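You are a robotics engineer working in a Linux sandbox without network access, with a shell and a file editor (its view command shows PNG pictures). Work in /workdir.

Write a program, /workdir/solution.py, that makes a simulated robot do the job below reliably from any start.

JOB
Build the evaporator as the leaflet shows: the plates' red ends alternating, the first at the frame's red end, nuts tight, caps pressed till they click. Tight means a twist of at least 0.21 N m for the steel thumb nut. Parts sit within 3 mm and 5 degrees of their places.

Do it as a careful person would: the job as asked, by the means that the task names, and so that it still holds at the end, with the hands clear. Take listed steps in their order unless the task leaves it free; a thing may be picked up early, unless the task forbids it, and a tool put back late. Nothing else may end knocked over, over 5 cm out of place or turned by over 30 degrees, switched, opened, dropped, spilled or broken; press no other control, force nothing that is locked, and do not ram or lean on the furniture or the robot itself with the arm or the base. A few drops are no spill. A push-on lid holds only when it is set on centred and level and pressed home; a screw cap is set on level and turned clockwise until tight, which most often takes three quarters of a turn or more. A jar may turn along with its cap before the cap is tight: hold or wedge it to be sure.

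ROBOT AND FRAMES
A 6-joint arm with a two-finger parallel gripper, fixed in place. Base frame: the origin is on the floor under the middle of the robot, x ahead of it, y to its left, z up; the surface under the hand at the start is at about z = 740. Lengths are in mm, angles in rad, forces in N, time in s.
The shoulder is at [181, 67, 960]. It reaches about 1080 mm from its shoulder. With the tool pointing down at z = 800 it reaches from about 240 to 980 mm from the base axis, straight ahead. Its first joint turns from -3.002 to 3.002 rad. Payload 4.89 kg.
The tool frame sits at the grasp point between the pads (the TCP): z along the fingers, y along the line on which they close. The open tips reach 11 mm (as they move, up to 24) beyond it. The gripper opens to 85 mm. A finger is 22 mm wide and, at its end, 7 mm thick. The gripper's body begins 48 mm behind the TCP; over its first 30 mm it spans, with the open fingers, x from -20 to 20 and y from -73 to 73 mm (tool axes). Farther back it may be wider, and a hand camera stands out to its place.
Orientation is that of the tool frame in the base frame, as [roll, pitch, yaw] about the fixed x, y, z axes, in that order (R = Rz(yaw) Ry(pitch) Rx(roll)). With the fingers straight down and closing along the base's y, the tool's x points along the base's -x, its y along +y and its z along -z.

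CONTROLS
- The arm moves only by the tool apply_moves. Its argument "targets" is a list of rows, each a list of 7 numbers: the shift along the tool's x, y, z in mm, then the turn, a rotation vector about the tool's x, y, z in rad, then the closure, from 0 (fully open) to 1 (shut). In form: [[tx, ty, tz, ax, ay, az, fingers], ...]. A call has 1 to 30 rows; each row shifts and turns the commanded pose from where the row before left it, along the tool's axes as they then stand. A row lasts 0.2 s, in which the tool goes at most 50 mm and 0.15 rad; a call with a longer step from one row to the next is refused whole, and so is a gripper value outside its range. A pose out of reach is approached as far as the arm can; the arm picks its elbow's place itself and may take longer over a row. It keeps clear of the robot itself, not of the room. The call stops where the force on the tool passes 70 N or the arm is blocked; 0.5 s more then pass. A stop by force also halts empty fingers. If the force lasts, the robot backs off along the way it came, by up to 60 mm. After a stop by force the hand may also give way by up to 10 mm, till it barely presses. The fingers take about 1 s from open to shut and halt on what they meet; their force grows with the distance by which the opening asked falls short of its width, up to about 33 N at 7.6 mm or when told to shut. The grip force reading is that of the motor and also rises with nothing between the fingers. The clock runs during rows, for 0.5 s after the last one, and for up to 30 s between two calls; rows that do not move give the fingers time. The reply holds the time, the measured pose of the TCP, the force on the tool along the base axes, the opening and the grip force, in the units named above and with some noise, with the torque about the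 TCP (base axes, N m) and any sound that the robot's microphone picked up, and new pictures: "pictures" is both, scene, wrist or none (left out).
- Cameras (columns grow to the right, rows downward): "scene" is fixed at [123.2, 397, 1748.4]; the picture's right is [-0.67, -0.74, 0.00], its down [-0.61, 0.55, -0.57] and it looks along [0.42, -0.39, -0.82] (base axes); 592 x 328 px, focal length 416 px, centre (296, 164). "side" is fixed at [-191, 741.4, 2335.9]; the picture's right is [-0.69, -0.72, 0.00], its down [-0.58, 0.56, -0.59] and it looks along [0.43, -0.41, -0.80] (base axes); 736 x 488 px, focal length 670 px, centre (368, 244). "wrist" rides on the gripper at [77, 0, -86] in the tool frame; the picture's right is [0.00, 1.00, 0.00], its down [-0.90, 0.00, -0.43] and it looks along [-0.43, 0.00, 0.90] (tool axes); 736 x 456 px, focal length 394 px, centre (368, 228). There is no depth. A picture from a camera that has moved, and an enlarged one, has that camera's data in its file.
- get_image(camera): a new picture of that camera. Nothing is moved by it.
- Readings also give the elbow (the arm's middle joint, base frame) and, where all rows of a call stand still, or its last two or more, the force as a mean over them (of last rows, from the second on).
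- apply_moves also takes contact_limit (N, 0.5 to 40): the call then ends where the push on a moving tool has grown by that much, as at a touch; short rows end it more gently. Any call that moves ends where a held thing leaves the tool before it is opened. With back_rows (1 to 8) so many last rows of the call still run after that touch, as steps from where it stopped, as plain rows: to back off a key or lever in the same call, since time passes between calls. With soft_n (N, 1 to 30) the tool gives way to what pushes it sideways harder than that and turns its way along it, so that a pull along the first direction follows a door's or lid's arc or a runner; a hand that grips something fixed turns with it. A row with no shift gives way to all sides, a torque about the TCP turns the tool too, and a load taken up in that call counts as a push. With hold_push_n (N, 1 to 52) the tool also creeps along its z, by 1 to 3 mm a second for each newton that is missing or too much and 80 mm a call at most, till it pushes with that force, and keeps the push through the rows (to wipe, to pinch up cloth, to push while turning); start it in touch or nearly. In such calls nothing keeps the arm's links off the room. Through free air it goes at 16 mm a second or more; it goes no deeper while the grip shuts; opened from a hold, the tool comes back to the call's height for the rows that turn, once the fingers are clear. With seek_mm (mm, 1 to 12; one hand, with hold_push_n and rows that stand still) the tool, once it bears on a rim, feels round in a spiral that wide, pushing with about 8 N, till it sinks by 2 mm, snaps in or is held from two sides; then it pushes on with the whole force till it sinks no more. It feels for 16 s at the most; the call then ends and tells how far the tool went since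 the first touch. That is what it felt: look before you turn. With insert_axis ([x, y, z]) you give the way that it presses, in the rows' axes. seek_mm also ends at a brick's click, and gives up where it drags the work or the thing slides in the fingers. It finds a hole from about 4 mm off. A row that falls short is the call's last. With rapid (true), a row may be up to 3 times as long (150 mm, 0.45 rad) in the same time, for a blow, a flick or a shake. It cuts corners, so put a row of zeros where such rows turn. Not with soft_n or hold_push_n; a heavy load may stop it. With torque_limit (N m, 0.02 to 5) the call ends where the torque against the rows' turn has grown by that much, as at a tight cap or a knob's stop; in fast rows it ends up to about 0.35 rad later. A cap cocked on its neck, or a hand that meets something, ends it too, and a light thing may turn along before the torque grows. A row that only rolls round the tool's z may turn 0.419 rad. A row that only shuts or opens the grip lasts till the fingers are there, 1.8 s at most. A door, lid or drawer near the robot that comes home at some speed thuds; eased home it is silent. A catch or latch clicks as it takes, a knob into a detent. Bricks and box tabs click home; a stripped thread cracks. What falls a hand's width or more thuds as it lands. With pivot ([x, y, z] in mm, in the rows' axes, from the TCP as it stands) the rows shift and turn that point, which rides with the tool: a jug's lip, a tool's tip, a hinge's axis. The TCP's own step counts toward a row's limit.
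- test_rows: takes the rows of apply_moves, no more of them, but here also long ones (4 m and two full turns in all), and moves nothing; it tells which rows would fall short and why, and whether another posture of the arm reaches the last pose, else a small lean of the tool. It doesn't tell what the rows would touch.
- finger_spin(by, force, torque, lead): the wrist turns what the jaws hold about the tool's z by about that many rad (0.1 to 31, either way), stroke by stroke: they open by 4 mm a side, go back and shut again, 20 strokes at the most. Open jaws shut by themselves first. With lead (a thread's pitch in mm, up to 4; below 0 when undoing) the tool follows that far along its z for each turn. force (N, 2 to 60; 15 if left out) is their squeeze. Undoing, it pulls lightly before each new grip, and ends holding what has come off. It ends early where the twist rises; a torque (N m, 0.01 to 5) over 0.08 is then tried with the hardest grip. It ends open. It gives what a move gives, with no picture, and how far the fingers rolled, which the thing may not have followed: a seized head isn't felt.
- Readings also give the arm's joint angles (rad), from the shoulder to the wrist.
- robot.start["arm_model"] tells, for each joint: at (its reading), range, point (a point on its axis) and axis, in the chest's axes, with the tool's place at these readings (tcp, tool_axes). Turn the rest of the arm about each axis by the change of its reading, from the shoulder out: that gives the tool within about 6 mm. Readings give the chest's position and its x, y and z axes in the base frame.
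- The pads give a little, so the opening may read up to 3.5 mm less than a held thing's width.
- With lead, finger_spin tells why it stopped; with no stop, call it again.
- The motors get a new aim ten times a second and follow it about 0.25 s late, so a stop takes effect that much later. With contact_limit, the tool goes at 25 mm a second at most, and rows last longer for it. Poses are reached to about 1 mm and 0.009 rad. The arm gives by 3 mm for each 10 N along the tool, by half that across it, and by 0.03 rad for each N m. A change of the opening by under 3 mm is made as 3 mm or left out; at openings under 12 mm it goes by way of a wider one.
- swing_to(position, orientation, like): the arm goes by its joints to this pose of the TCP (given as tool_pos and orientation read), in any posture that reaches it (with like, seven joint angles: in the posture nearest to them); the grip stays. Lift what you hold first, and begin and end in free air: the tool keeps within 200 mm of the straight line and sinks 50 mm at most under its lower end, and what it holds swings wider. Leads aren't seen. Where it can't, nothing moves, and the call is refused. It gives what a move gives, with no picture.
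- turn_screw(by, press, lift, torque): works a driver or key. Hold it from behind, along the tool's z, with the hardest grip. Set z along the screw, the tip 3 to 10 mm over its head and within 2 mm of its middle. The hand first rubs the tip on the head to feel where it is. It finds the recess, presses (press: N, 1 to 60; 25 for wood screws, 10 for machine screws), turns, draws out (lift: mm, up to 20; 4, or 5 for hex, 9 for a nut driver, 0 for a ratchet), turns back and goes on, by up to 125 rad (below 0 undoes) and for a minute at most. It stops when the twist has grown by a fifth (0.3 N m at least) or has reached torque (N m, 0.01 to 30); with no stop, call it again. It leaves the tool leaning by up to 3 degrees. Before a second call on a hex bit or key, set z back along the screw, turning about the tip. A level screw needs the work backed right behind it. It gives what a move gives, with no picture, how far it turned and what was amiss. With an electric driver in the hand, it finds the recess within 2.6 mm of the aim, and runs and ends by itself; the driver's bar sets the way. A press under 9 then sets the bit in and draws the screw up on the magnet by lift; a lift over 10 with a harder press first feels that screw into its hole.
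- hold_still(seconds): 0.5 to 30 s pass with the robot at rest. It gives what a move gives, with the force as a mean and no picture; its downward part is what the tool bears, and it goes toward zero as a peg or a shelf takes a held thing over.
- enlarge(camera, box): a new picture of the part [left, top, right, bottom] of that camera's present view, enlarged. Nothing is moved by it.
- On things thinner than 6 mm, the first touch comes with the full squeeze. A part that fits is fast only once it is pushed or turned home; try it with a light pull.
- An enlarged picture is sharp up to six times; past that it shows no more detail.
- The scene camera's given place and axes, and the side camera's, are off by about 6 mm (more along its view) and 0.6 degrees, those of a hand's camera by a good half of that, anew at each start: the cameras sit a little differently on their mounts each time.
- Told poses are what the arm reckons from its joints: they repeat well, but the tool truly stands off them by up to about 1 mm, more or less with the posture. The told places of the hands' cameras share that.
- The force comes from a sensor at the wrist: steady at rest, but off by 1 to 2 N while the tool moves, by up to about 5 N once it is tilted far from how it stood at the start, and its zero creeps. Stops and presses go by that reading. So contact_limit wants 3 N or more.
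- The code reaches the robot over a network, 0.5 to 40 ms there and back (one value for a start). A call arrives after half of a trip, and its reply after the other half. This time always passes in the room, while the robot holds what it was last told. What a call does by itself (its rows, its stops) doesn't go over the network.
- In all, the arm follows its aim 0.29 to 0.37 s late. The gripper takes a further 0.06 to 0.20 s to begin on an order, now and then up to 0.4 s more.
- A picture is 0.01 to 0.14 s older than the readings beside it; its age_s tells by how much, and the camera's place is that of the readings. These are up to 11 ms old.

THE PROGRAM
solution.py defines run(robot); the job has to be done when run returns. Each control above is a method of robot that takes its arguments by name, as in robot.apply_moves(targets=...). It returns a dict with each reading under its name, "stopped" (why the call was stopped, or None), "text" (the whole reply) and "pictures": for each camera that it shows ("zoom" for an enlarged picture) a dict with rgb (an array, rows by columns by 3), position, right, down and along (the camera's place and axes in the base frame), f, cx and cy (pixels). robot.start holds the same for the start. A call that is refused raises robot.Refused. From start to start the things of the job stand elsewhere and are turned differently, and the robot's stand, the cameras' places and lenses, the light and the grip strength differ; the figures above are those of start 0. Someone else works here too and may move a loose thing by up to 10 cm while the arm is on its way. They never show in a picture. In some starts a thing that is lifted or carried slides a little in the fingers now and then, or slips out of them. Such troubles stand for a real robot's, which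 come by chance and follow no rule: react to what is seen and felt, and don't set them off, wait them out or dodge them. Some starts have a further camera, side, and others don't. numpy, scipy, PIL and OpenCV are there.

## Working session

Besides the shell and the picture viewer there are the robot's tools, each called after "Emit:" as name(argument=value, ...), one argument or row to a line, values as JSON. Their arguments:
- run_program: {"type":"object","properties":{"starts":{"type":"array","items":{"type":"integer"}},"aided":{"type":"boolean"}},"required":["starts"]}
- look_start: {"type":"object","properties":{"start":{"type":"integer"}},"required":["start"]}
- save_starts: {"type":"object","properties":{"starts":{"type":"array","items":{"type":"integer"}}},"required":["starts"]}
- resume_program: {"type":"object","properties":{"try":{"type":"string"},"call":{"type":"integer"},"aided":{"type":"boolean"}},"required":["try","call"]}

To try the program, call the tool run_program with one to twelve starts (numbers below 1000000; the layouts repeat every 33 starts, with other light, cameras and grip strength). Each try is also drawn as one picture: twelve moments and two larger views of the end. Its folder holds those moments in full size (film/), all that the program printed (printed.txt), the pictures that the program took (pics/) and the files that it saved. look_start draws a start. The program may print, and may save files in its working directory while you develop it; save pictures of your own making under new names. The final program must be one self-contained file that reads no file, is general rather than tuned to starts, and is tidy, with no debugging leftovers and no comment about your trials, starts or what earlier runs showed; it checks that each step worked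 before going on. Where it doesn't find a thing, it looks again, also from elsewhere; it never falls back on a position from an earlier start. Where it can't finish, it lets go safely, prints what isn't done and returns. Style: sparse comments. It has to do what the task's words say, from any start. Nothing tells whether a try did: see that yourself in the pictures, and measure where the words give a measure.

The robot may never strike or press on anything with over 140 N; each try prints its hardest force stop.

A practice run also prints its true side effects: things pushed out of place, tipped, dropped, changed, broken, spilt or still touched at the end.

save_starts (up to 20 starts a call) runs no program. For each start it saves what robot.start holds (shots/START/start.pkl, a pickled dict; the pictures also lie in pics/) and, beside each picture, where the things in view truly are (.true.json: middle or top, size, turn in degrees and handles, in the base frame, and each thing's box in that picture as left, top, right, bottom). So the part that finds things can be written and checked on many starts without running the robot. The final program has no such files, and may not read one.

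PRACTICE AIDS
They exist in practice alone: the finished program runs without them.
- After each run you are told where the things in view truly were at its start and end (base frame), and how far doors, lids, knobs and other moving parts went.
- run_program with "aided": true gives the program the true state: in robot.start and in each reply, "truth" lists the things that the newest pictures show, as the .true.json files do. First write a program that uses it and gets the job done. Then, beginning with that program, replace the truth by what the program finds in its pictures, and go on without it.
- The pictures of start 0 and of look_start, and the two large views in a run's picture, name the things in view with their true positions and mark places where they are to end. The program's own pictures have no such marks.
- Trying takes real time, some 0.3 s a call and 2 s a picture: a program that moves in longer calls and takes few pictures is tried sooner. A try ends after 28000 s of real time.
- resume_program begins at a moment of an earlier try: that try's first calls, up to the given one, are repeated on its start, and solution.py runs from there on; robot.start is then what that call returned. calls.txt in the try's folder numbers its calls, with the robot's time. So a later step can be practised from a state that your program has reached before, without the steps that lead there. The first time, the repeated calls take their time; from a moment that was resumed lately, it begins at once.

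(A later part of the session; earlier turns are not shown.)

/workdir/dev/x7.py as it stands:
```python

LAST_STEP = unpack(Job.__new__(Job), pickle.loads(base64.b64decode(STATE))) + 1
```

```bash
cd /workdir; sed -n 1,420p src/c_job.py
```

```text
# ---------------------------------------------------------------- room for the hand

HIGH = TABLE + 320.0
CARRY = TABLE + 110.0
THREAD_START, CAP_SEAT = STACK_TOP + 12.0, STACK_TOP + 14.5
TIGHT, HOLDING = 0.42, 0.25
SWING = 1.9


def hand_balls(gap):
    """Balls that cover the hand and its camera, in the tool's axes: x, y, z, radius."""
    y, z = gap / 2, tip_reach(gap)
    finger = [(x, y + 4, z - up, 4.5) for x in (-7, 0, 7) for up in (4, 12)]
    finger += [(0, y + 8, z - 26, 12), (0, y + 12, z - 50, 18), (0, 46, -65, 26)]
    body = [(0, 0, -85, 44), (0, 0, -130, 48), (0, 0, -185, 48), (0, 0, -242, 60), (77, 0, -86, 25), (48, 0, -100, 24)]
    return np.array(finger + [(x, -y, z, r) for x, y, z, r in finger] + body)


def clearance(centres, radii, boxes):
    least = 1e3
    for pose, (low, high) in boxes:
        p = pose.inv().at(centres)
        outside = np.maximum(low - p, p - high)
        least = min(least, (np.linalg.norm(outside.clip(0), axis=1) + outside.max(1).clip(None, 0) - radii).min())
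    return least


def grip_on(part, turn, pitch, lean=0.0):
    """The tool's pose in the part's axes; a pitched pad keeps its lowest corner at the part's tip height."""
    R = rotv([lean, 0, 0]) @ down(turn, pitch)
    aside = 0.0 if not part.round else 8 * abs(np.sin(pitch))
    beyond = (part.waist - part.tips - (11 - aside) * abs(np.sin(pitch))) / np.cos(pitch)
    tips = part.waist * UP + R[:, 2] * beyond - R[:, 0] * aside * np.sign(pitch)
    return Pose(tips - R[:, 2] * tip_reach(part.width), R)


def squared(part, in_hand):
    """A plate's pose in the tool's axes, set square to the pads and midway between them; a thin one may lean."""
    x = unit(in_hand.R[:, 0] * [1, 0, 1])
    z = unit(np.cross(x, in_hand.R[:, 1] * ([1, 1, 1] if part is PLATE else [0, 1, 0])))
    return Pose(in_hand.at(part.waist * UP) * [1, 0, 1] - part.waist * z, np.column_stack([x, np.cross(z, x), z]))


def on_table(pose):
    return flat(*pose.t[:2], TABLE, pose.yaw)


def grounded(pose):
    return Pose([*pose.t[:2], TABLE], pose.R)


def apart(a, b):
    return norm((a.t - b.t)[:2])


class Slipped(Failed):
    pass


# ---------------------------------------------------------------- the job

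class Job:
    def __init__(self, robot):
        self.robot, self.arm = robot, Arm(robot)
        self.eye, self.mount = self.arm.pose.inv() @ camera_of(robot.start["pictures"]["wrist"]), np.zeros(6)
        self.frame, self.sightings, self.berths, self.leaflet, self.racks = None, [], {}, [], []
        self.loose = {part: [] for part in FAMILY}
        self.built, self.missed, self.probed, self.surveys = [], [], [], 0
        self.held, self.in_hand, self.awry, self.lost_at = None, None, False, None

    def fitted(self, part):
        return [seat for kind, seat in self.built if kind is part]

    def spare(self, part):
        return [(kind, pose) for kind in FAMILY[part] for pose in self.loose[kind]]

    def doubts(self, pose):
        """How often the hand has come away empty from a place."""
        return sum(apart(pose, old) < 25 for old in self.missed)

    # ---- getting about

    def room(self, tool, gap, boxes):
        """The least distance of the hand, the wrist and the forearm from some boxes."""
        arm, balls = self.arm, hand_balls(gap)
        centre, out, _, _ = arm.wrist(tool.t, tool.R[:, 2])
        end = arm.forearm_end(tool)
        links = [centre - arm.WRIST_LINK * out] + [end + (arm.base - end) * s for s in (0, 0.08, 0.16, 0.24, 0.32)]
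        return clearance(np.vstack([tool.at(balls[:, :3]), links]), np.r_[balls[:, 3], [55] * len(links)], boxes)

    def go(self, goal, gap=None):
        """Travels through free air, round the front of the leaflet where that is in the way."""
        arm, routes = self.arm, []

        def room(pose):
            if not arm.reaches(pose):
                return -100
            load = (pose @ self.in_hand).at(self.held.edges[::8, :3]) if self.held else [pose.t]
            return min(self.room(pose, arm.gap, self.leaflet), clearance(load, 10, self.leaflet))

        goal = arm.pulled_in(goal)
        front = unit(self.leaflet[0][0].R[:, 2] * [1, 1, 0]) if self.leaflet else np.zeros(3)
        enough = min(20, room(arm.aim), room(goal)) - 3
        for a, b in [(0, 0), (0, 70), (70, 0), (70, 70), (140, 0), (0, 140), (140, 140), (250, 70), (70, 250), (250, 250)]:
            route = [pose.shifted(d * front) for pose, d in ((arm.aim, a), (goal, b)) if d] + [goal]
            legs = zip([arm.aim] + route, route)
            routes.append((min(room(pose) for leg in legs for pose in arm.path(*leg, 12)), route))
            if routes[-1][0] >= enough:
                break
        arm.move(*max(routes, key=lambda r: r[0])[1], gap=gap)
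        self.check_grip()
        if arm.read["stopped"] and norm(arm.pose.t - goal.t) > 25:
            raise Failed("the arm did not get through: %s" % arm.read["stopped"])

    def raised(self, tool):
        """The tool's pose lifted until the fingertips and what they hold are over the studs."""
        lowest = tool.at([0, 0, tip_reach(self.held.width if self.held else 0)])[2]
        if self.held:
            lowest = min(lowest, (tool @ self.in_hand).at(self.held.corners)[:, 2].min())
        return tool.shifted(max(0.0, CARRY - lowest) * UP)

    def rise(self):
        start = self.arm.aim
        top = self.raised(start)
        if self.arm.reaches(top):
            self.arm.move(top, step=25)
        else:
            self.arm.move(start.shifted(30 * UP), self.arm.pulled_in(top), step=25)
        self.check_grip()

    def bring_in(self):
        """Carries a nut or cap low over the table towards the frame, so that it has not far to fall."""
        start, boxes = self.arm.aim.shifted(30 * UP), self.leaflet + self.bulk() + self.studs()
        way = (start.shifted((self.frame.t - start.t) * [s, s, 0]) for s in np.arange(0, 1, 0.04))
        free = list(takewhile(lambda pose: self.arm.reaches(pose) and self.room(pose, self.arm.gap, boxes) > 40, way))
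        if free:
            self.arm.move(start, start, free[-1])
            self.check_grip()

    def fits_grip(self, part):
        return part.width - 4.5 < self.arm.gap < max(part.width, part.height) + 2.5

    def check_grip(self):
        if "left the tool" in str(self.arm.read["stopped"]) or self.held and not self.fits_grip(self.held):
            raise Slipped("a part slipped out of the fingers")

    # ---- looking

    def look(self):
        picture = self.robot.get_image(camera="wrist")["pictures"]["wrist"]
        return View(picture, self.eye, self.mount, self.arm.gap, self.leaflet)

    def look_from(self, radius, bearing, z=HIGH, turn=0.0, pitch=0.0):
        spot = self.arm.base + radius * vec(np.cos(bearing), np.sin(bearing), 0)
        self.go(Pose([*spot[:2], z], down(bearing + turn, pitch)), FULL_GAP)
        return self.look()

    def look_round(self, point, z):
        """Views of a point from three sides, each from a place well clear of the leaflet."""
        radius, bearing = norm((point - self.arm.base)[:2]), self.arm.bearing(point)
        for back, aside, turn in ((60, 0, 0), (20, -50, 1.57), (20, 50, -1.57)):
            yield self.look_from(max(radius - back, 380), bearing + aside / radius, z, turn)

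    def survey(self, middle):
        """Views of the table on both sides of a bearing; each survey looks from other places."""
        spots = [[(460, -0.6), (460, 0), (460, 0.6), (700, 0.6), (700, 0.2), (700, -0.2), (700, -0.6)],
                 [(540, -0.3), (400, 0), (540, 0.3), (540, 0.9), (800, 0.75), (800, 0.4), (620, 0), (800, -0.4),
                  (800, -0.75), (540, -0.9)],
                 [(680, a) for a in np.arange(-1.05, 1.1, 0.35)] + [(400, a) for a in (0.9, 0.3, -0.3, -0.9)]]
        self.surveys += 1
        self.go(Pose([*self.arm.aim.t[:2], HIGH], down(self.arm.bearing(self.arm.aim.t))))
        for radius, turn in spots[(self.surveys - 1) % len(spots)]:
            yield self.look_from(radius, middle + turn)

    def begin(self):
        """Finds the frame and the leaflet, calibrates the hand camera on the frame, and lists the loose parts."""
        arm, scene = self.arm, self.robot.start["pictures"]["scene"]
        eye, along = vec(*scene["position"]), vec(*scene["along"])
        middle = arm.bearing(eye + along * (TABLE - eye[2]) / along[2])
        for _ in range(4):
            views = list(self.survey(middle))
            frames = [(norm(pose.t - view.camera.t), pose) for view in views for pose in find_plates(FRAME, view)]
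            if not frames:
                continue
            seen = min(frames, key=lambda f: f[0])[1]
            radius, middle = norm((seen.t - arm.base)[:2]), arm.bearing(seen.t)
            pair = [self.look_from(radius - 60, middle + a, HIGH - 20, -2 * a, 0.45) for a in (-0.11, 0.11)]
            self.leaflet = find_leaflet(*pair)
            close = [self.look_from(radius - back, middle, TABLE + z, turn) for back, z, turn in
                     [(110, 220, 0), (40, 190, 1.57), (0, 120, 1.57), (0, 120, 0), (0, 120, -1.57), (40, 190, -1.57)]]
            seen = (find_plates(FRAME, close[0]) + [seen])[0]
            mount, frame = calibrate(close, on_table(seen))
            fits = [Fit(FRAME.edges, frame, view, RAISED) for view in close]
            if all(fit.good(0.5) and abs(fit.pose.t[2] - TABLE) < 3 for fit in fits):
                break
        else:
            raise Failed("the frame was not found")
        self.mount, self.frame, self.sightings = mount, frame, [(v.tool, fit.pose) for v, fit in zip(close, fits)]
        for view in views + pair:
            view.remount(mount)
        self.leaflet = find_leaflet(*pair)
        for view in views:
            view.screens += self.leaflet
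        for part in PLATE, COVER, NUT, CAP:
            for view in views + close[:1]:
                self.notice(part, view)
        self.search(COVER)
        self.berths = {part: list(self.loose[part]) for part in (PLATE, COVER)}
        for pose in self.loose[PLATE]:
            bars = [box((x - 7, -42, 0), (x + 7, 42, RACK)) for x in (-55, 55)]
            if sum(apart(pose, other) < 100 for other in self.loose[PLATE]) < 3:
                bars.append(box((-50, -12, 0), (50, 12, RACK - 3)))
            self.racks += [(on_table(pose), bar) for bar in bars]

    def plates_in(self, view, part, fallen):
        known = [self.frame @ seat for seat in self.fitted(part)] if part is PLATE else []
        return [(part, pose) for pose in find_plates(part, view, fallen, known) if not any(
            view.in_line(pose.t, other.t, 12) and norm(turn_of(pose.R.T @ other.R)) < 0.13 for other in known)]

    def small_parts_in(self, view, part, lying, fallen):
        """The loose nuts or caps in a view; fallen ones may lie on their side, or rest on a rack or on what is built."""
        def possible(pose):
            rests = not ground or clearance([on_table(pose).t], 0, ground) < 1.5
            return rests and not any(view.in_line(pose.t, other.t, 18) for _, other in seen)

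        screens = [(self.frame, box((-122, -62, 0), (122, 62, STUD_TOP + 10)))]
        if part is NUT:
            screens += [(pose, box(p.box[0] - [3, 3, RACK], p.box[1] + [3, 3, 28 if p is COVER else 3]))
                        for p in (PLATE, COVER) for pose in self.loose[p]]
        handle = STACK_TOP + HANDLE_TOP, [(self.frame, box((-40, -6, 0), (40, 6, 1)))]
        cover = STACK_TOP + COVER_TOP, [(self.frame, COVER.box)]
        ledges, table = (RACK, self.racks + [(self.frame, FRAME.box)]), (0, [])
        levels = [(part, handle), (part, cover), (part, ledges), (part, table), (lying, cover), (lying, table)]
        seen = []
        for kind, (z, ground) in levels if fallen else [(part, table)]:
            hidden = self.bulk() + self.studs() if ground else screens
            seen += [(kind, pose) for pose in find_small(kind, view, TABLE + z, hidden, possible)
                     if clearance([pose.t + 15 * UP], 0, self.fixtures()) > 2]
        return seen

    def notice(self, part, view, fallen=False):
        """Brings the list of loose parts of a kind up to date, also with fallen ones; gives those that the view shows."""
        finder = self.small_parts_in if part.small else self.plates_in
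        seen = finder(view, *FAMILY[part], fallen or part in (LYING_NUT, LYING_CAP))
        for _, pose in seen:
            self.forget(part, pose)
        for kind, pose in seen:
            self.loose[kind].append(pose)
        return [pose for kind, pose in seen if kind is part]

    def forget(self, part, pose):
        for kind in FAMILY[part]:
            self.loose[kind] = [other for other in self.loose[kind] if apart(other, pose) > part.span]

    def search(self, part):
        """Looks for missing parts of a kind: round the hand, then all over the table, and twice more if there is none."""
        middle = self.arm.bearing(self.frame.t)
        first = chain(self.look_round(self.arm.aim.t, TABLE + 250), self.survey(middle))
        more = chain(self.survey(middle), self.survey(middle))
        for views, enough in (first, part.count - len(self.fitted(part))), (more, 1):
            while sum(self.doubts(pose) < 3 for _, pose in self.spare(part)) < enough and (view := next(views, None)):
                self.notice(part, view, views is more or self.lost_at is not None)
        if not self.spare(part) and not (part.small and self.dislodge(part)):
            raise Failed("a %s is nowhere to be seen" % part.name)

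    def bulk(self):
        """Boxes round what has been built so far."""
        def post(x, y, half, top):
            return self.frame, box((x - half, y - half, 0), (x + half, y + half, top))

        boxes = [(self.frame, box((-100, -28, 0), (100, 28, BED + PLATE_PITCH * len(self.fitted(PLATE)))))]
        if self.fitted(COVER):
            boxes += [(self.frame, box((-102, -54, STACK_TOP), (102, 54, STACK_TOP + COVER_TOP - 2))),
                      (self.frame, box((-40, -6, 0), (40, 6, STACK_TOP + 23)))]
            boxes += [post(x, y, 8, STACK_TOP + PORT_TOP - 2.5) for x, y in PORTS]
        return boxes + [post(*seat.t[:2], p.width / 2, seat.t[2] + p.height) for p, seat in self.built if p.round]

    def studs(self):
        return [(self.frame, box((x - 4, y - 4, 0), (x + 4, y + 4, STUD_TOP))) for x, y in STUDS]

    def fixtures(self):
        return self.leaflet + self.racks + self.bulk() + self.studs() + [(self.frame, FRAME.box)]

    def see_frame(self, view, guessed=False):
        """Measures the frame anew, by the pressure plate once that hides it; tells whether its place is sure."""
        load = [(view.tool @ self.in_hand, self.held.box)] if self.held else []
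        part, z = (COVER, STACK_TOP) if self.fitted(COVER) else (FRAME, 0)
        fit = Fit(part.edges, self.frame @ Pose(z * UP), view, RAISED, WIDE[1:], self.bulk() + load)
        unmoved = not guessed and fit.good(0.55, 3) and apart(fit.pose, self.frame) < (2.5 if z else 2)
        clear = fit.good(0.7, 15) and fit.count >= (70 if z else 90)
        if clear and not (unmoved and (self.held or part is COVER)):
            self.frame = grounded(fit.pose @ Pose(-z * UP))
        if part is FRAME and fit.good(0.7) and fit.count >= 45:
            self.sightings.append((view.tool, fit.pose))
        return clear or unmoved

    def frame_for(self, tool):
        """The frame as it was last seen with the hand placed like this, so that the camera's errors cancel."""
        alike = (seen for then, seen in reversed(self.sightings)
                 if apart(then, tool) < 30 and then.R[:, 0] @ tool.R[:, 0] > 0.9 and apart(seen, self.frame) < 2.5)
        return grounded(next(alike, self.frame))

    def find_frame(self):
        """Looks for the frame all round where it last stood, with what is held off to one side of the view."""
        last = self.frame
        front = last.R[:, 1] * np.sign(last.R[:, 1] @ (self.arm.base - last.t))
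        self.rise()
        for (back, along), turn in product([(140, 30), (230, 100), (60, 100)], (0, np.pi)):
            R = down(last.yaw + turn)
            self.go(Pose(last.t + back * front + along * R[:, 0] + 170 * UP, R))
            view = self.look()
            for self.frame in [last, *guess_frames(view)]:
                if self.see_frame(view, self.frame is not last):
                    return
            self.frame = last
        raise Failed("the frame is no longer to be seen")

    def see_held(self, view, lifted=True):
        """Fits the part between the fingers; a round one that has been lifted can only have slid down."""
        part = self.held
        hold = SLIDING if lifted and part.round else PINCHED if lifted and part is COVER else part.hold
        for reaches in NEAR, (14,) + WIDE:
            fit = Fit(NUT_FACE if part is NUT else part.edges, view.tool @ self.in_hand, view, hold, reaches)
            if fit.good(0.6, 0.5 if hold is SLIDING else 3):
                seen = view.tool.inv() @ fit.pose
                self.in_hand = seen if part.small else squared(part, seen)
                return True
        return False

    # ---- picking up

    def choose_grip(self, part, pose):
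        """The most upright grip that the arm reaches with room for the fingers and that has not missed yet, or None."""
        others = [(p, kind.box) for kind, poses in self.loose.items() for p in poses if 8 < apart(p, pose) < 250]
        boxes = others + self.fixtures()
        stages = [(0, part.opening), (40, part.opening)] + [(0, part.width)] * (part is LEANING)
        tried = self.probed if part is LEANING else self.missed
        if not part.small:
            boxes.append((on_table(pose), box((-200, -200, -50), (200, 200, -5))))
            racked = abs(pose.t[2] - TABLE - RACK) < 3 and any(apart(pose, berth) < 20 for berth in self.berths[PLATE])
            levels = [[grip_on(part, turn, 0, s * lean).shifted([way * slide, 0, -4.5 * (racked and part is PLATE)])
                       for turn, s, way in product((0, np.pi), (-1, 1), (-1, 1))]
                      for slide in range(0, 85 if part is PLATE else 1, 14) for lean in (0, 0.03, 0.06, 0.1, 0.14)]
        else:
            levels = [[grip_on(part, turn, pitch) for turn in np.arange(0, 6.28, 0.131 if part.round else np.pi / 2)]
                      for pitch in (0, 0.1, -0.1, 0.2, -0.2, -0.3, -0.4, -0.5, -0.6, -0.7, -0.8, -0.9)]
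            if not part.round:
                # One that has rolled against a rack can be taken by the top of its faces.
                levels.insert(5, [grip_on(part, turn, pitch).shifted((RACK + 1.5 - part.tips) * UP)
                                  for turn in (0, np.pi) for pitch in (0, -0.2)])
        best = (-np.inf, None)
        for grips in levels:
            for grip in grips:
                tool = pose @ grip
                if self.arm.reaches(tool) and self.arm.reaches(tool.shifted(32 * UP)):
                    room = min(self.room(tool.shifted(up * UP), gap, boxes) for up, gap in stages)
                    misses = sum(norm((tool.t - old.t) * [1, 1, 3]) < 20 and abs(tool.R[:, 1] @ old.R[:, 1]) > 0.94
                                 for old in tried)
                    worth = min(room, 7) - 0.3 * abs(self.arm.roll(tool))
                    worth -= 6 * misses if part.round else 3 * misses + 0.5 * abs(grip.t[0]) ** 0.5
                    best = (worth, grip) if room > -12 and worth > best[0] else best
            if best[0] > 2:
                break
        return best[1]

    def fetch(self, part):
        """Picks up a part: one that lies on others or has just been lost comes first, else the nearest."""
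        def order(item):
            pose, near = item[1], self.arm.base if self.lost_at is None else self.lost_at
            raised = max(0, pose.at(part.corners)[:, 2].max() - TABLE - RACK - 8)
            return part.small and self.doubts(pose) // 2, norm(pose.t - near) - 20 * raised

        misses = 0
        for _ in range(30):
            self.search(part)
            grips = ((kind, pose, self.choose_grip(kind, pose)) for kind, pose in sorted(self.spare(part), key=order))
            choice = next((choice for choice in grips if choice[2]), None)
            if choice is None:
                self.loose.update({kind: [] for kind in FAMILY[part]})
            if choice is None or not self.take(*choice):
                misses += 1
                if part.small and misses % 4 == 0:
                    self.dislodge(part)
            elif self.held is part and not self.awry:
                return
            elif part.round:
                self.stand_up(part)
            else:
                self.see_held(self.look())
                self.put_aside()
        raise Failed("no %s could be picked up" % part.name)

    def take(self, part, pose, grip):
        """One try at picking up the part that was seen at a pose."""
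        arm, least, lying = self.arm, 0.6 if part.small else 0.75, part.small and not part.round
        self.forget(part, pose)
        tool = pose @ grip
        self.go(self.raised(tool), part.opening)
        view = self.look()
        seen = self.notice(part, view, self.lost_at is not None or part.small and self.doubts(pose) > 0)
        tries = [(p, NEAR) for p in seen + [pose] if apart(p, pose) < part.span] + [(pose, WIDE)]
        pose = next(filter(None, (refit(part, p, view, least, reaches) for p, reaches in tries)), None)
        grip = pose and self.choose_grip(part, pose)
        if not grip:
            self.missed += [tool] * part.small
            return False
        for kind in NUT, CAP:
            if kind not in FAMILY[part]:
                self.notice(kind, view)
        self.forget(part, pose)
        self.go(self.raised(pose @ grip))
        for up, options in ((32, {}), (0, dict(step=4, contact_limit=6))):
            tool = (pose @ grip).shifted(up * UP)
            arrived = arm.settle(tool, **options) or norm(arm.pose.t - tool.t) < 2.5
            view = self.look()
            seen = refit(part, pose, view, least - 0.15)
            if not (arrived and seen) or apart(seen, pose) > (6 if up or lying else 2.5):
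                break
```

```bash
cd /workdir; sed -n 421,900p src/c_job.py
```

```text
            pose = seen
        else:
            arm.grip(part.width - 6 if part.round else 0)
            if self.fits_grip(part):
                self.held, self.in_hand = part, arm.pose.inv() @ pose
                self.awry = upside_down(part, pose, view) if part.round else abs(grip.t[0]) > 8
                self.see_held(self.look(), lifted=False)
                if part is PLATE:
                    self.ease_off()
                elif part.small:
                    self.bring_in()
                self.rise()
                return True
            arm.grip(part.opening)
        self.missed.append(tool)
        self.rise()
        return False

    def ease_off(self):
        """Shifts and turns the plate just gripped away from studs and pins that it would rub on as it rises."""
        plate = self.arm.aim @ self.in_hand
        posts = self.frame.at([(x, y, plate.t[2] - TABLE) for x, y in STUDS + PINS])

        def gaps(pose):
            return (np.abs(pose.inv().at(posts)) - PLATE.box[1])[:, :2].max(1)

        beside = gaps(plate) > 1
        if np.any(gaps(plate)[beside] < 8):
            eased = (plate @ flat(0, y, 0, turn) for y in (0, -3, 3) for turn in (0, -0.06, 0.06))
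            self.arm.move(max(eased, key=lambda pose: gaps(pose)[beside].min()).shifted(2 * UP) @ self.in_hand.inv())

    def let_go(self):
        self.held = None
        self.arm.grip(min(self.arm.gap + 12, FULL_GAP))
        self.rise()

    def set_down(self, tool):
        """Lowers what is held until it touches, and eases the grip."""
        arm = self.arm
        self.go(self.raised(tool))
        if arm.settle(tool.shifted(25 * UP), step=15, contact_limit=8):
            arm.move(tool.shifted(-UP), step=3, contact_limit=4)
        self.check_grip()
        arm.grip(arm.gap + 4)

    def put_aside(self):
        """Sets down whatever is still between the fingers: a plate where one lay, a nut or cap inside a rack."""
        arm, part, self.held = self.arm, self.held, None
        for _ in range(4):
            arm.grip(0)
            if arm.gap < 4:
                break
            with suppress(Slipped):
                self.rise()
                if part in self.berths:
                    self.loose[part].append(spot := self.free_berth(part))
                    self.set_down(spot @ self.in_hand.inv())
                else:
                    self.set_down(self.in_rack())
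                    arm.grip(FULL_GAP)
            self.let_go()
        self.let_go()
        self.lost_at = arm.aim.t

    def in_rack(self):
        """The tool's pose with the fingertips in the middle of the nearer rack, whose rails keep a part from rolling off."""
        nearest = min(self.berths[PLATE], key=partial(apart, self.arm.aim))
        middle = np.mean([pose.t for pose in self.berths[PLATE] if apart(pose, nearest) < 300], 0)
        tools = (Pose([*middle[:2], TABLE + 2 + tip_reach(self.arm.gap)], down(nearest.yaw + turn)) for turn in (0, np.pi))
        return min(tools, key=lambda tool: abs(self.arm.roll(tool)))

    def free_berth(self, part):
        def worth(spot):
            tool = spot @ self.in_hand.inv()
            free = all(apart(spot, other) > 45 for poses in self.loose.values() for other in poses)
            return free, self.arm.reaches(self.raised(tool)), -norm(tool.t - self.arm.base)

        return max((pose @ flat(0, 0, 0, turn) for pose in self.berths[part] for turn in (0, np.pi)), key=worth)

    # ---- righting a fallen nut or cap

    def hunch(self, part):
        """Where most views show something like a nut or cap, shifted a little away from what it leans on; or None."""
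        def room(spot):
            return min(clearance([spot + 12 * UP], 0, fixed), 13)

        def votes(spot):
            return sum(norm(spot - other) < 8 for other in spots) - 2 * sum(apart(Pose(spot), p) < 25 for p in self.probed)

        built, fixed, spots = self.bulk() + self.studs(), self.fixtures(), []
        cover, middle = [(self.frame, box((-95, -47, -5), (95, 47, 5)))], self.arm.bearing(self.frame.t)
        views = chain(self.look_round(self.frame.t, TABLE + 250), *(self.survey(middle) for _ in range(3)))
        for view, z in product(views, (TABLE, TABLE + STACK_TOP + COVER_TOP)):
            guesses = guess_caps(view, z) if part is CAP else guess_nuts(view, z, built, lying=True)
            resting = [pose.t for pose in guesses if z == TABLE or clearance([on_table(pose).t], 0, cover) < 0]
            spots += [spot for spot in resting[:6] if room(spot) > 3 and view.shows(spot + 15 * UP, built)[0]]
        best = max(spots, key=votes, default=None)
        if best is None or votes(best) < 3:
            return None
        best = np.mean([spot for spot in spots if norm(spot - best) < 8], 0)
        shifts = np.mgrid[-5:6, -5:6, 0:1].reshape(3, -1).T
        return Pose(best + max(shifts, key=lambda shift: room(best + shift) - 0.3 * norm(shift)))

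    def dislodge(self, part):
        """Tries to take a nut or cap that leans on something to a rack; tells whether there was a place to try."""
        arm, spot = self.arm, self.hunch(part)
        grip = spot and self.choose_grip(LEANING, spot)
        if not grip:
            return False
        tool = spot @ grip
        self.loose.update({kind: [] for kind in FAMILY[part]})
        self.probed.append(tool)
        self.go(self.raised(tool), LEANING.opening)
        arm.settle(tool.shifted(32 * UP), rest=3)
        unloaded = arm.read["force"][2]
        arrived = arm.settle(tool, step=4, contact_limit=6) or arm.pose.t[2] - tool.t[2] < 6
        if arrived:
            arm.grip(0)
            arm.move(arm.aim.shifted(4 * UP), step=2, rest=3)
        if arrived and abs(arm.read["force"][2] - unloaded) < 2.5:
            self.put_aside()
        else:
            self.let_go()
        return True

    def clear_spot(self):
        """Where the pressure plate lay; x runs along the frame, the way that leaves the arm most room to swing."""
        middle = self.berths[COVER][0].t
        middle = middle + 25 * unit((middle - self.frame.t) * [1, 1, 0])
        spots = [flat(*middle[:2], TABLE, self.frame.yaw + turn) for turn in (0, np.pi)]
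        swung = Pose(25 * UP, down(0, -0.96))
        return max(spots, key=lambda spot: norm(self.arm.forearm_end(spot @ swung) - self.arm.base))

    def tip_over(self, part, spot, lying):
        """Gives the part on a spot a quarter turn: grips it from one side and sets it down from the other.
        The pads' corners stay just off the table both times."""
        def hand(x, z, pitch):
            R = down(0, pitch)
            return spot @ Pose(vec(x, 0, z) - R[:, 2] * tip_reach(part.width), R)

        arm = self.arm
        along, up = (part.height / 2, part.width / 2) if lying else (part.width / 2, part.height / 2)
        first, last = hand(7.3 - along, 10, -0.96), hand(up - 10, 7.3, 0.61)
        arm.move(hand(0, 16, 0), hand(7.3 - along, 16, -0.5), first.shifted(6 * UP), gap=part.opening)
        arm.settle(first, step=3, contact_limit=6)
        arm.grip(0)
        if self.fits_grip(part):
            arm.move(first.shifted(25 * UP), last.shifted(25 * UP), step=15)
        if self.fits_grip(part):
            arm.settle(last.shifted(6 * UP))
            arm.move(last.shifted(-UP), step=1.5, contact_limit=4)
        tipped = self.fits_grip(part)
        arm.grip(part.width + 4)
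        arm.grip(part.opening)
        return tipped

    def stand_up(self, part):
        """Takes the fallen nut or cap that is held to the clear spot, and there tips it onto an end."""
        spot, lying = self.clear_spot(), self.held is not part
        seat = self.choose_turn(self.frame.inv() @ spot @ flat(0, 0, 0, np.pi / 2))
        self.set_down(self.frame @ seat @ self.in_hand.inv())
        self.let_go()
        self.go(self.raised(Pose(spot.t, down(spot.yaw))), part.opening)
        if lying or self.tip_over(part, spot, False):
            self.tip_over(part, spot, True)
        self.rise()
        self.lost_at = spot.t
        self.loose[part].append(spot)

    # ---- putting in place

    def choose_turn(self, seat):
        """The seat, turned as far as the held part allows to where the hand has most room."""
        part = self.held
        turns = np.arange(0, 6.28, np.pi / 18) if part.round else [0] if part is PLATE else [0, np.pi]
        boxes = self.leaflet + [(pose, (low, high)) for pose, (low, high) in self.bulk() + self.studs()
                                if norm((low + high)[:2] / 2 - seat.t[:2]) > 5 or high[0] - low[0] > 40]

        def worth(turned):
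            tool = self.frame @ turned @ self.in_hand.inv()
            room = self.room(tool, part.width + 12, boxes) if self.arm.reaches(tool.shifted(60 * UP)) else -100
            return min(room, 8) - 0.5 * abs(self.arm.roll(tool))

        return max((seat @ flat(0, 0, 0, turn) for turn in turns), key=worth)

    def aim_at(self, seat):
        """The tool's pose that seats the held part, from one view of both, and whether that showed the frame."""
        part, turned = self.held, self.choose_turn(seat)
        tool = self.raised(self.frame @ turned @ self.in_hand.inv())
        along, across, _ = self.frame.R.T
        if part.round:
            aside = -50 * unit(tool.R[:, 0] * [1, 1, 0])
        elif part is COVER:
            aside = 135 * across * np.sign(across @ (self.arm.base - tool.t))
        else:
            aside = along * np.clip(along @ (self.arm.aim.t - tool.t), -170, 170)
        self.go(tool.shifted(aside))
        view = self.look()
        seen = self.see_held(view)
        x, _, z = self.in_hand.inv().at([0, 0, tip_reach(part.width)])
        if part.round and not seen or part is PLATE and (abs(x) > 13 or z > 1):
            raise Slipped("the part has shifted in the fingers")
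        sure = self.see_frame(view)
        target = (self.frame if part.round else self.frame_for(tool)) @ turned
        if part.round:
            post = self.frame @ flat(*seat.t[:2], 0)
            fit = Fit(STUD_EDGES if part is NUT else PORT_EDGES, post, view, CENTRED)
            if fit.good(0.7) and apart(fit.pose, post) < 3:
                target, sure = target.shifted(fit.pose.t - post.t), True
        return target @ self.in_hand.inv(), sure

    def place(self, seat, entry, slack):
        """Lowers the held part from the height `entry` until it rests within `slack` of its seat in the frame."""
        arm, part = self.arm, self.held
        for n, aside in enumerate((0, 0, 0.8, -0.8, 1.4, -1.4)):
            before = self.in_hand
            tool, sure = self.aim_at(seat)
            if not sure and (part.round or n == 2):
                self.find_frame()
                continue
            if part is PLATE:
                # A pin that has stopped the plate has tipped that end up; the next try keeps away from it.
                tipped = np.clip(turn_of(before.R.T @ self.in_hand.R)[1] / 0.03, -1, 1)
                tool = tool.shifted((tool @ self.in_hand).R @ [min(0.4 * n, 1.2) * tipped, aside, 0])
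            over = tool.shifted((entry + 5 - seat.t[2]) * self.frame.R[:, 2])
            self.go(self.raised(tool))
            if arm.move(over, step=5, gap=0, contact_limit=8):
                arm.settle(over)
            self.check_grip()
            sinks = arm.move(tool.shifted(-2 * UP), step=4, contact_limit=5)
            sinks = sinks and arm.move(tool.shifted(-9 * UP), step=1.5, contact_limit=4)
            self.check_grip()
            if arm.pose.t[2] - tool.t[2] > slack and sure and part is not PLATE:
                arm.seek()
                self.check_grip()
            if not sinks and arm.pose.t[2] - tool.t[2] <= slack:
                return
            self.rise()
        raise Slipped("the %s does not go onto its place as it is held" % part.name)

    def is_seated(self, part, seat):
        """Looks whether a part sits in its place, from other sides too if the first view does not show it there."""
        def shows_it(view):
            self.see_frame(view)
            fit = Fit(NUT_FACE if part is NUT else part.edges, self.frame @ seat, view, ROUND if part.round else TILTED)
            off = (self.frame @ seat).inv() @ fit.pose
            return fit.good() and norm(off.t[:2]) < 2.8 and abs(off.t[2]) < 3 and norm(turn_of(off.R)) < 0.05

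        self.built.append((part, seat))
        seated = shows_it(self.look()) or any(map(shows_it, self.look_round(self.frame.at(seat.t), TABLE + 190)))
        self.built.pop()
        return seated

    def mount_part(self, part, seat, entry, slack):
        """Fetches a part and puts it in its seat; one that is lost on the way or sits amiss is fetched again."""
        for _ in range(8):
            try:
                self.fetch(part)
                self.place(seat, entry, slack)
                if part is CAP:
                    self.arm.move(self.arm.aim.shifted(-12 * UP), step=1, contact_limit=17)
                self.let_go()
                felt_home = part is NUT
            except Slipped:
                self.put_aside()
                felt_home = False
            self.lost_at = self.arm.aim.t
            if felt_home or apart(self.arm.aim, self.frame @ seat) < 100 and self.is_seated(part, seat):
                self.built.append((part, seat))
                self.lost_at = None
                return
        raise Failed("the %s could not be put in its place" % part.name)

    # ---- the nuts

    def over_nut(self, stud, top):
        """Brings the open fingers down round a nut on its stud, with the nut's face at about the height `top`."""
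        arm = self.arm
        for _ in range(3):
            tool = arm.rolled(self.frame.at([*stud, 135]), -UP, -SWING)
            self.go(tool.shifted(-50 * tool.R[:, 0]), NUT.width + 11)
            view = self.look()
            sure = self.see_frame(view)
            nut = self.frame @ flat(*stud, top - NUT.height)
            fit = Fit(NUT_FACE, nut, view, ROUND)
            if fit.good() and apart(fit.pose, nut) < 3:
                nut = fit.pose
            elif not sure:
                self.find_frame()
                continue
            low = arm.rolled(vec(*nut.t[:2], TABLE + STACK_TOP + COVER_TOP + 3.5 + tip_reach(NUT.width)), -UP, -SWING)
            arm.move(self.raised(low), low.shifted(24 * UP))
            if arm.move(low, step=5, contact_limit=7):
                return low
            self.rise()
        raise Failed("the fingers do not get round a nut")

    def stroke(self, low, snug):
        """Grips the nut, turns it until it is tight, the pads slip on it or the wrist's swing ends, and lets go.
        Gives the twist that the nut stood at once, and the most that it stood."""
        arm = self.arm
        arm.settle(low)
        zero, at_once, most, now = arm.read["wrist_torque"][2], 0.0, 0.0, 0.0
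        arm.grip(0)
        if abs(arm.gap - NUT.width) > 4.5:
            raise Failed("there is no nut on a stud")
        if snug or not arm.twist(2 * SWING, torque_limit=0.15):
            while most < TIGHT and arm.roll(arm.pose) < SWING and (most < HOLDING or now > most - 0.13):
                early = arm.roll(arm.pose) < 0.75 - SWING
                arm.twist(0.08 if early or most > 0.28 else 0.16)
                now = arm.read["wrist_torque"][2] - zero
                most = max(most, now)
                at_once = most if early else at_once
        arm.grip(NUT.width + 11)
        return at_once, most

    def add_nut(self, stud):
        """Sets a nut on a stud and runs it down nearly to the pressure plate."""
        self.mount_part(NUT, flat(*stud, THREAD_START), STUD_TOP, 7)
        low = self.over_nut(stud, THREAD_START + NUT.height)
        for n in range(7):
            if n:
                self.arm.twist(-2 * SWING)
            if self.stroke(low, False)[1] > 0:
                break
        self.rise()

    def tighten(self):
        """Goes round the nuts crosswise until none of them gives any more."""
        most = dict.fromkeys(STUDS, 0.0)
        for _ in range(14):
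            holding = 0
            for stud in STUDS:
                low = self.over_nut(stud, STACK_TOP + COVER_TOP + NUT.height)
                at_once, most[stud] = self.stroke(low, most[stud] > 0.15)
                holding += at_once >= HOLDING
                self.rise()
            if holding == len(STUDS):
                return
        raise Failed("the nuts do not come tight")

    # ---- the caps

    def add_cap(self, port):
        """Presses a cap onto a port; if that gives no click, the shut fingertips press it again."""
        arm = self.arm
        arm.sounds.clear()
        self.mount_part(CAP, flat(*port, CAP_SEAT), STACK_TOP + PORT_TOP, 5)
        if not arm.clicked():
            top = arm.rolled(self.frame.at([*port, CAP_SEAT + CAP.height + tip_reach(0)]), -UP, 0)
            self.go(self.raised(top), 0)
            arm.grip(0)
            arm.move(top.shifted(8 * UP), step=10)
            arm.move(top.shifted(-12 * UP), step=1, contact_limit=26)
            high = arm.pose.t[2] - top.t[2]
            self.rise()
            if not arm.clicked() and abs(high) > 2:
                raise Failed("a cap does not click home")

    # ---- the whole

    def steps(self):
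        plates = [flat(0, 0, BED + k * PLATE_PITCH, k * np.pi) for k in range(PLATE.count)]
        return ([("finding the parts", self.begin)]
                + [("plate %d" % k, partial(self.mount_part, PLATE, seat, PIN_TOP, 11)) for k, seat in enumerate(plates, 1)]
                + [("the pressure plate", partial(self.mount_part, COVER, flat(0, 0, STACK_TOP), STUD_TOP, 11))]
                + [("nut %d" % k, partial(self.add_nut, stud)) for k, stud in enumerate(STUDS, 1)]
                + [("tightening the nuts", self.tighten)]
                + [("cap %d" % k, partial(self.add_cap, port)) for k, port in enumerate(PORTS, 1)])

    def stand_clear(self):
        """Puts back what is still held, and lifts the open hand away."""
        if self.held:
            with suppress(Failed):
                self.put_aside()
        self.let_go()
        self.arm.move(self.arm.pulled_in(self.arm.aim.shifted(50 * UP)))


def run(robot):
    job = Job(robot)
    steps = job.steps()
    try:
        while steps:
            steps[0][1]()
            steps.pop(0)
        print("The evaporator is built.")
    except (Failed, robot.Refused) as reason:
        print("Stopped: %s. Not done: %s." % (reason, ", ".join(name for name, _ in steps)))
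    job.stand_clear()
```

```bash
cd /workdir; ls runs/046_start78 | head -50; cat dev/pics.py; cat dev/lib.py; cat dev/show.sh; cat dev/res.sh; cat mk.py
```

```text
calls.txt
film
film.png
log.txt
looks.pkl
pics
printed.txt
solution.py
state_0.pkl
state_105.pkl
state_131.pkl
state_155.pkl
state_178.pkl
state_199.pkl
state_219.pkl
state_241.pkl
state_31.pkl
state_335.pkl
state_354.pkl
state_436.pkl
state_486.pkl
state_536.pkl
state_56.pkl
state_633.pkl
state_710.pkl
state_81.pkl
import sys,cv2,numpy as np,glob,os
def picfile(r,n):
    r=f'/workdir/runs/{r}'
    calls=[int(l.split()[0]) for l in open(r+'/calls.txt') if 'get_image' in l]
    F=sorted((f for f in glob.glob(r+'/pics/*_wrist.png') if int(os.path.basename(f).split('_')[0])>0),key=lambda f:int(os.path.basename(f).split('_')[0]))
    n=max(c for c in calls if c<=n)
    return F[calls.index(n)-len(calls)],n
if __name__=='__main__':
  I=[]
  for a in sys.argv[1:]:
    r,ns=a.split(':')
    for n in ns.split(','):
        f,n=picfile(r,int(n))
        im=cv2.resize(cv2.imread(f),(736,456)); cv2.putText(im,f'{r} {n}',(5,18),0,.6,(0,0,255),2); I.append(im)
  n=2 if len(I)<=4 else 3
  I+=[I[0]*0]*(-len(I)%n)
  M=np.vstack([np.hstack(I[i:i+n]) for i in range(0,len(I),n)])
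  if n==3: M=cv2.resize(M,None,fx=.7,fy=.7,interpolation=cv2.INTER_AREA)
  cv2.imwrite('/workdir/m1.png',M)
import sys,pickle,glob,time,os
for _f in sorted(glob.glob('/workdir/src/*.py')): exec(compile(open(_f).read(),_f,'exec'))
np.set_printoptions(precision=2,suppress=True,linewidth=200,legacy='1.25')
_f0=Fit.__init__
def _f1(s,edges,*a,**k): _f0(s,edges,*a,**k); s.edges=edges
Fit.__init__=_f1
def tool(r): return Pose(r['tool_pos'],Rotation.from_euler('xyz',r['orientation']).as_matrix())
def mk(e,i=0,mount=np.zeros(6),white=None):
    r,L=e; return View(L[i],tool(r).inv()@camera_of(L[i]),mount,r['finger_gap'],[])
NAMES={FRAME:'frame',PLATE:'channel',COVER:'pressure',NUT:'nut',CAP:'cap'}
CAL=pickle.load(open('/workdir/dev/cal14.pkl','rb'))
def draw(v,fit,reach=1.5,sc=2,screens=(),im=None):
    if im is None: im=cv2.resize(np.clip(v.rgb[:,:,::-1]*150,0,255).astype(np.uint8),None,fx=sc,fy=sc,interpolation=cv2.INTER_CUBIC)
    if fit is None: return im
    P,n,found,shown,pix=v.match(fit.edges,fit.pose,reach,screens); r=(n*(P-v.camera.t)).sum(1)
    for p,f,s,e in zip(v.pixels(P),found,shown,r):
        if np.abs(p).max()<5000: cv2.circle(im,(int((p[0]+.5)*sc*4),int((p[1]+.5)*sc*4)),5,(255,0,255) if not s else (0,0,255) if not f else (0,255,0) if abs(e)<max(.45,.7*pix) else (0,200,255),-1,cv2.LINE_AA,2)
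    return im
def sheet(I,n=2,name='/workdir/m1.png',size=None):
    I=[cv2.resize(i,size or I[0].shape[1::-1],interpolation=cv2.INTER_AREA) for i in I]; I+=[I[0]*0]*(-len(I)%n)
    cv2.imwrite(name,np.vstack([np.hstack(I[i:i+n]) for i in range(0,len(I),n)]))

import json
from pics import picfile
KINDS=[PLATE,COVER,NUT,CAP,LYING_NUT,LYING_CAP]
class _A(Arm):
    def __init__(s): s.base=vec(181,67,960)
def replay(r,n):
    """job state and view at a call"""
    f,n=picfile(r,n); d=pickle.load(open(f'/workdir/runs/{r}/looks.pkl','rb'))[n]
    p=json.load(open(f[:-3]+'json')); p['rgb']=cv2.imread(f)[:,:,::-1]
    j=Job.__new__(Job); P=lambda p:Pose(*p); j.arm=_A()
    if 'base' in d: j.arm.base=d['base']
    j.eye,j.mount,j.frame,j.leaflet,j.racks=P(d['eye']),d['mount'],P(d['frame']),[(P(p),b) for p,b in d['leaflet']],[(P(p),b) for p,b in d['racks']]
    j.loose={k:[P(p) for p in L] for k,L in zip(KINDS,d['loose']+[[],[]])}; j.built=[(KINDS[k],P(p)) for k,p in d['built']]
    j.sightings=[]; j.missed=[]; j.berths={k:[P(p) for p in L] for k,L in zip(KINDS,d.get('berths',[]))}
    j.held,j.in_hand=(KINDS[d['held'][0]],Pose(*d['held'][1:])) if d['held'] else (None,None)
    return j,View(p,j.eye,j.mount,d['gap'],j.leaflet)
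#!/bin/bash
awk -v a=$2 -v b=$3 '{n=substr($1,2)+0} n>=a&&n<=b' /workdir/runs/$1/log.txt | sed 's/stopped in row \([0-9]*\): the force on the tool.*{/r\1 {/' | cut -c1-${4:-170}; echo
#!/bin/bash
# res.sh RUN STATE CALL
cd /workdir
cat > /tmp/xr.py <<EOT

FIRST_CALL = $3
Job.add_nut = lambda s, stud: s.mount_part(NUT, flat(*stud, THREAD_START), STUD_TOP, 7)
@hook(Job, 'fetch')
def _(s, f, part):
    if not getattr(s, 'once', 0):
        s.once = 1; s.lost_at = s.arm.aim.t
        for k in FAMILY[part]: s.loose[k] = []
    f()
EOT
python mk.py runs/$1 $2 dev/x7.py /tmp/xr.py
import sys,glob,base64
src=''.join(open(f).read() for f in sorted(glob.glob('/workdir/src/*.py')))
a=sys.argv[1:]
extra=[x for x in a if x.endswith('.py')]; a=[x for x in a if not x.endswith('.py')]
if a!=['final']:
    st,n=(base64.b64encode(open(f'/workdir/{a[0]}/state_{a[1]}.pkl','rb').read()).decode(),int(a[1])) if a else ('',0)
    src+=f'\nSTATE={st!r}\nFIRST_CALL={n}\n'+open('/workdir/dev/trace.py').read()+''.join(open(x).read() for x in extra)
open('/workdir/solution.py','w').write(src); compile(src,'s','exec'); print(len(src.splitlines()),'lines')
```

```bash
cd /workdir; dev/show.sh 046_start78 700 790 | cut -c1-200 | head -130
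```

```text
[701 997.3s]    held True share 0.79 n 30 firm 9 z 849.7 moved [-0.0, -0.03, 0.01] [0. 0. 0.] gap 21.3
[701 997.3s]    frame True share 0.82 n 88 firm 33 z 796.1 off [0.25, -0.26, 0.11] moved [0.0, 0.0] -0.0
[701 997.3s]    post share 1.00 n 32 firm 14 z 739.9 off [0.5, -0.37, -0.0]
[706 1004.4s]    ! {'contact_limit': 5} [628.9, -520.5, 848.2] F [0.2, 0.2, 0.7] gap 21.3 r8 {}
[706 1004.4s]  placed: over by [-0.3  0.1  3.3] F [0.2 0.2 0.7]
[707 1007.6s]    ! {'contact_limit': 17} [629.6, -520.8, 843.5] F [-0.2, 1.6, 13.3] gap 21.3  {'heard': 'snap'}
[710 1011.1s]    frame True share 0.77 n 48 firm 12 z 796.2 off [0.4, 0.18, 0.22] moved [0.0, 0.0] -0.0
[710 1011.1s]  seated True share 1.00 n 48 firm 16 z 810.4 [-0.1  1.5  0. ] r[-0.  0. -0.]
[710 1011.1s]  sounds ['thud', 'snap']
[710 1011.1s] STEP cap 4
[718 1028.2s]    ! {} [-40.2, -672.1, 1060.0] F [0.6, 0.4, 0.3] gap 85.1  {'out of reach, approached as far as the arm can': "row 17 (row 17: the arm would meet the robot
[783 1120.5s]    ! {} [-42.5, -675.0, 1060.3] F [0.4, -0.1, -0.9] gap 85.1  {'out of reach, approached as far as the arm can': "row 16 (row 16: the arm would meet the rob
```

```bash
cd /workdir; dev/show.sh 046_start78 620 700 | cut -c1-200 | head -70; tail -30 runs/046_start78/log.txt | cut -c1-200
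```

```text
[621 885.0s]  take -> True share 0.96 n 25 firm 6 z 740.0 gap 21.7 lean 0.00 roll -0.02
[623 886.9s]    held True share 0.96 n 24 firm 6 z 850.1 moved [-0.05, -0.06, 0.09] [ 0. -0. -0.] gap 21.7
[623 886.9s]    frame True share 1.00 n 78 firm 32 z 796.1 off [-0.34, 0.17, 0.1] moved [0.0, 0.0] -0.0
[623 886.9s]    post share 1.00 n 32 firm 15 z 740.1 off [-0.04, -0.01, 0.0]
[629 895.0s]    ! {'contact_limit': 5} [555.2, -641.0, 845.6] F [0.9, 0.1, 0.9] gap 21.7 r8 {}
[629 895.0s]  placed: over by [-0.4 -0.1  3.3] F [0.9 0.1 0.9]
[630 898.2s]    ! {'contact_limit': 17} [556.0, -641.4, 839.4] F [-0.8, 2.3, 13.1] gap 21.3  {'heard': 'snap'}
[633 901.6s]    frame True share 1.00 n 67 firm 19 z 796.1 off [-0.06, 0.32, 0.08] moved [0.0, 0.0] -0.0
[633 901.6s]  seated True share 0.79 n 38 firm 12 z 810.6 [-0.2  0.5  0. ] r[-0. -0.  0.]
[633 901.6s]  sounds ['snap']
[633 901.6s] STEP cap 3
[633 901.6s]  take cap [ 329.7 -874.5  740. ] y0.0 tilt0.0
[647 916.4s]    held True share 1.00 n 24 firm 6 z 740.1 moved [0.42, 0.17, 0.0] [-0. -0.  0.] gap 21.3
[649 920.3s]  take -> True share 1.00 n 24 firm 6 z 740.1 gap 21.3 lean 0.01 roll 0.24
[649 920.3s] DROP at row 6 of 7 [ 477.  -710.1  882.8]
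[650 922.9s]    ! {} [671.3, -551.1, 882.3] F [0.5, -0.5, -0.8] gap 29.3  {'heard': 'thud'}
[650 922.9s] DROPPED [ 671.3 -551.1  882.3]
[653 926.8s] PUT ASIDE at [ 671.3 -551.2  882.3]
[654 926.8s]    frame True share 0.74 n 57 firm 19 z 796.2 off [0.3, 0.27, 0.21] moved [0.0, 0.0] -0.0
[656 928.3s]    frame True share 0.93 n 89 firm 19 z 796.0 off [0.61, -0.12, 0.03] moved [0.0, 0.0] -0.0
[658 931.4s]    frame True share 1.00 n 108 firm 26 z 795.6 off [0.74, 0.11, -0.4] moved [0.0, 0.0] -0.0
[660 936.5s]    frame True share 1.00 n 77 firm 9 z 796.1 off [0.55, -0.41, 0.11] moved [0.0, 0.0] -0.0
[660 936.5s]  seated False share 0.31 n 15 firm 5 z 810.4 [-3.   2.6  0. ] r[-0. -0. -0.]
[687 979.8s] SEARCHED cap 27 [('cap', '[ 319.5 -926.2  740. ] y-0.0 tilt0.0')]
[687 979.8s]  take cap [ 319.5 -926.2  740. ] y-0.0 tilt0.0
[697 991.2s]    held True share 0.97 n 37 firm 11 z 740.3 moved [-0.31, 0.42, -0.0] [ 0.  0. -0.] gap 21.3
[699 995.3s]  take -> True share 0.97 n 37 firm 11 z 740.3 gap 21.3 lean 0.20 roll 0.23

[649 920.3s] DROP at row 6 of 7 [ 477.  -710.1  882.8]
[650 922.9s]    ! {} [671.3, -551.1, 882.3] F [0.5, -0.5, -0.8] gap 29.3  {'heard': 'thud'}
[650 922.9s] DROPPED [ 671.3 -551.1  882.3]
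[653 926.8s] PUT ASIDE at [ 671.3 -551.2  882.3]
[654 926.8s]    frame True share 0.74 n 57 firm 19 z 796.2 off [0.3, 0.27, 0.21] moved [0.0, 0.0] -0.0
[656 928.3s]    frame True share 0.93 n 89 firm 19 z 796.0 off [0.61, -0.12, 0.03] moved [0.0, 0.0] -0.0
[658 931.4s]    frame True share 1.00 n 108 firm 26 z 795.6 off [0.74, 0.11, -0.4] moved [0.0, 0.0] -0.0
[660 936.5s]    frame True share 1.00 n 77 firm 9 z 796.1 off [0.55, -0.41, 0.11] moved [0.0, 0.0] -0.0
[660 936.5s]  seated False share 0.31 n 15 firm 5 z 810.4 [-3.   2.6  0. ] r[-0. -0. -0.]
[687 979.8s] SEARCHED cap 27 [('cap', '[ 319.5 -926.2  740. ] y-0.0 tilt0.0')]
[687 979.8s]  take cap [ 319.5 -926.2  740. ] y-0.0 tilt0.0
[697 991.2s]    held True share 0.97 n 37 firm 11 z 740.3 moved [-0.31, 0.42, -0.0] [ 0.  0. -0.] gap 21.3
[699 995.3s]  take -> True share 0.97 n 37 firm 11 z 740.3 gap 21.3 lean 0.20 roll 0.23
[701 997.3s]    held True share 0.79 n 30 firm 9 z 849.7 moved [-0.0, -0.03, 0.01] [0. 0. 0.] gap 21.3
[701 997.3s]    frame True share 0.82 n 88 firm 33 z 796.1 off [0.25, -0.26, 0.11] moved [0.0, 0.0] -0.0
[701 997.3s]    post share 1.00 n 32 firm 14 z 739.9 off [0.5, -0.37, -0.0]
[706 1004.4s]    ! {'contact_limit': 5} [628.9, -520.5, 848.2] F [0.2, 0.2, 0.7] gap 21.3 stopped in row 8: the force on the tool changed by as much a {}
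[706 1004.4s]  placed: over by [-0.3  0.1  3.3] F [0.2 0.2 0.7]
[707 1007.6s]    ! {'contact_limit': 17} [629.6, -520.8, 843.5] F [-0.2, 1.6, 13.3] gap 21.3  {'heard': 'snap'}
[710 1011.1s]    frame True share 0.77 n 48 firm 12 z 796.2 off [0.4, 0.18, 0.22] moved [0.0, 0.0] -0.0
[710 1011.1s]  seated True share 1.00 n 48 firm 16 z 810.4 [-0.1  1.5  0. ] r[-0.  0. -0.]
[710 1011.1s]  sounds ['thud', 'snap']
[710 1011.1s] STEP cap 4
[718 1028.2s]    ! {} [-40.2, -672.1, 1060.0] F [0.6, 0.4, 0.3] gap 85.1  {'out of reach, approached as far as the arm can': "row 17 (row 17: the arm would meet the robot's body; short by 16.0 mm and 
[783 1120.5s]    ! {} [-42.5, -675.0, 1060.3] F [0.4, -0.1, -0.9] gap 85.1  {'out of reach, approached as far as the arm can': "row 16 (row 16: the arm would meet the robot's body; short by 13.0 mm an
[840 1182.5s] HUNCH None
[840 1182.5s] SEARCHED cap 130 []
[840 1182.5s] FAILED a cap is nowhere to be seen
[847 1197.1s]  sounds []
[850 1200.7s] END
```

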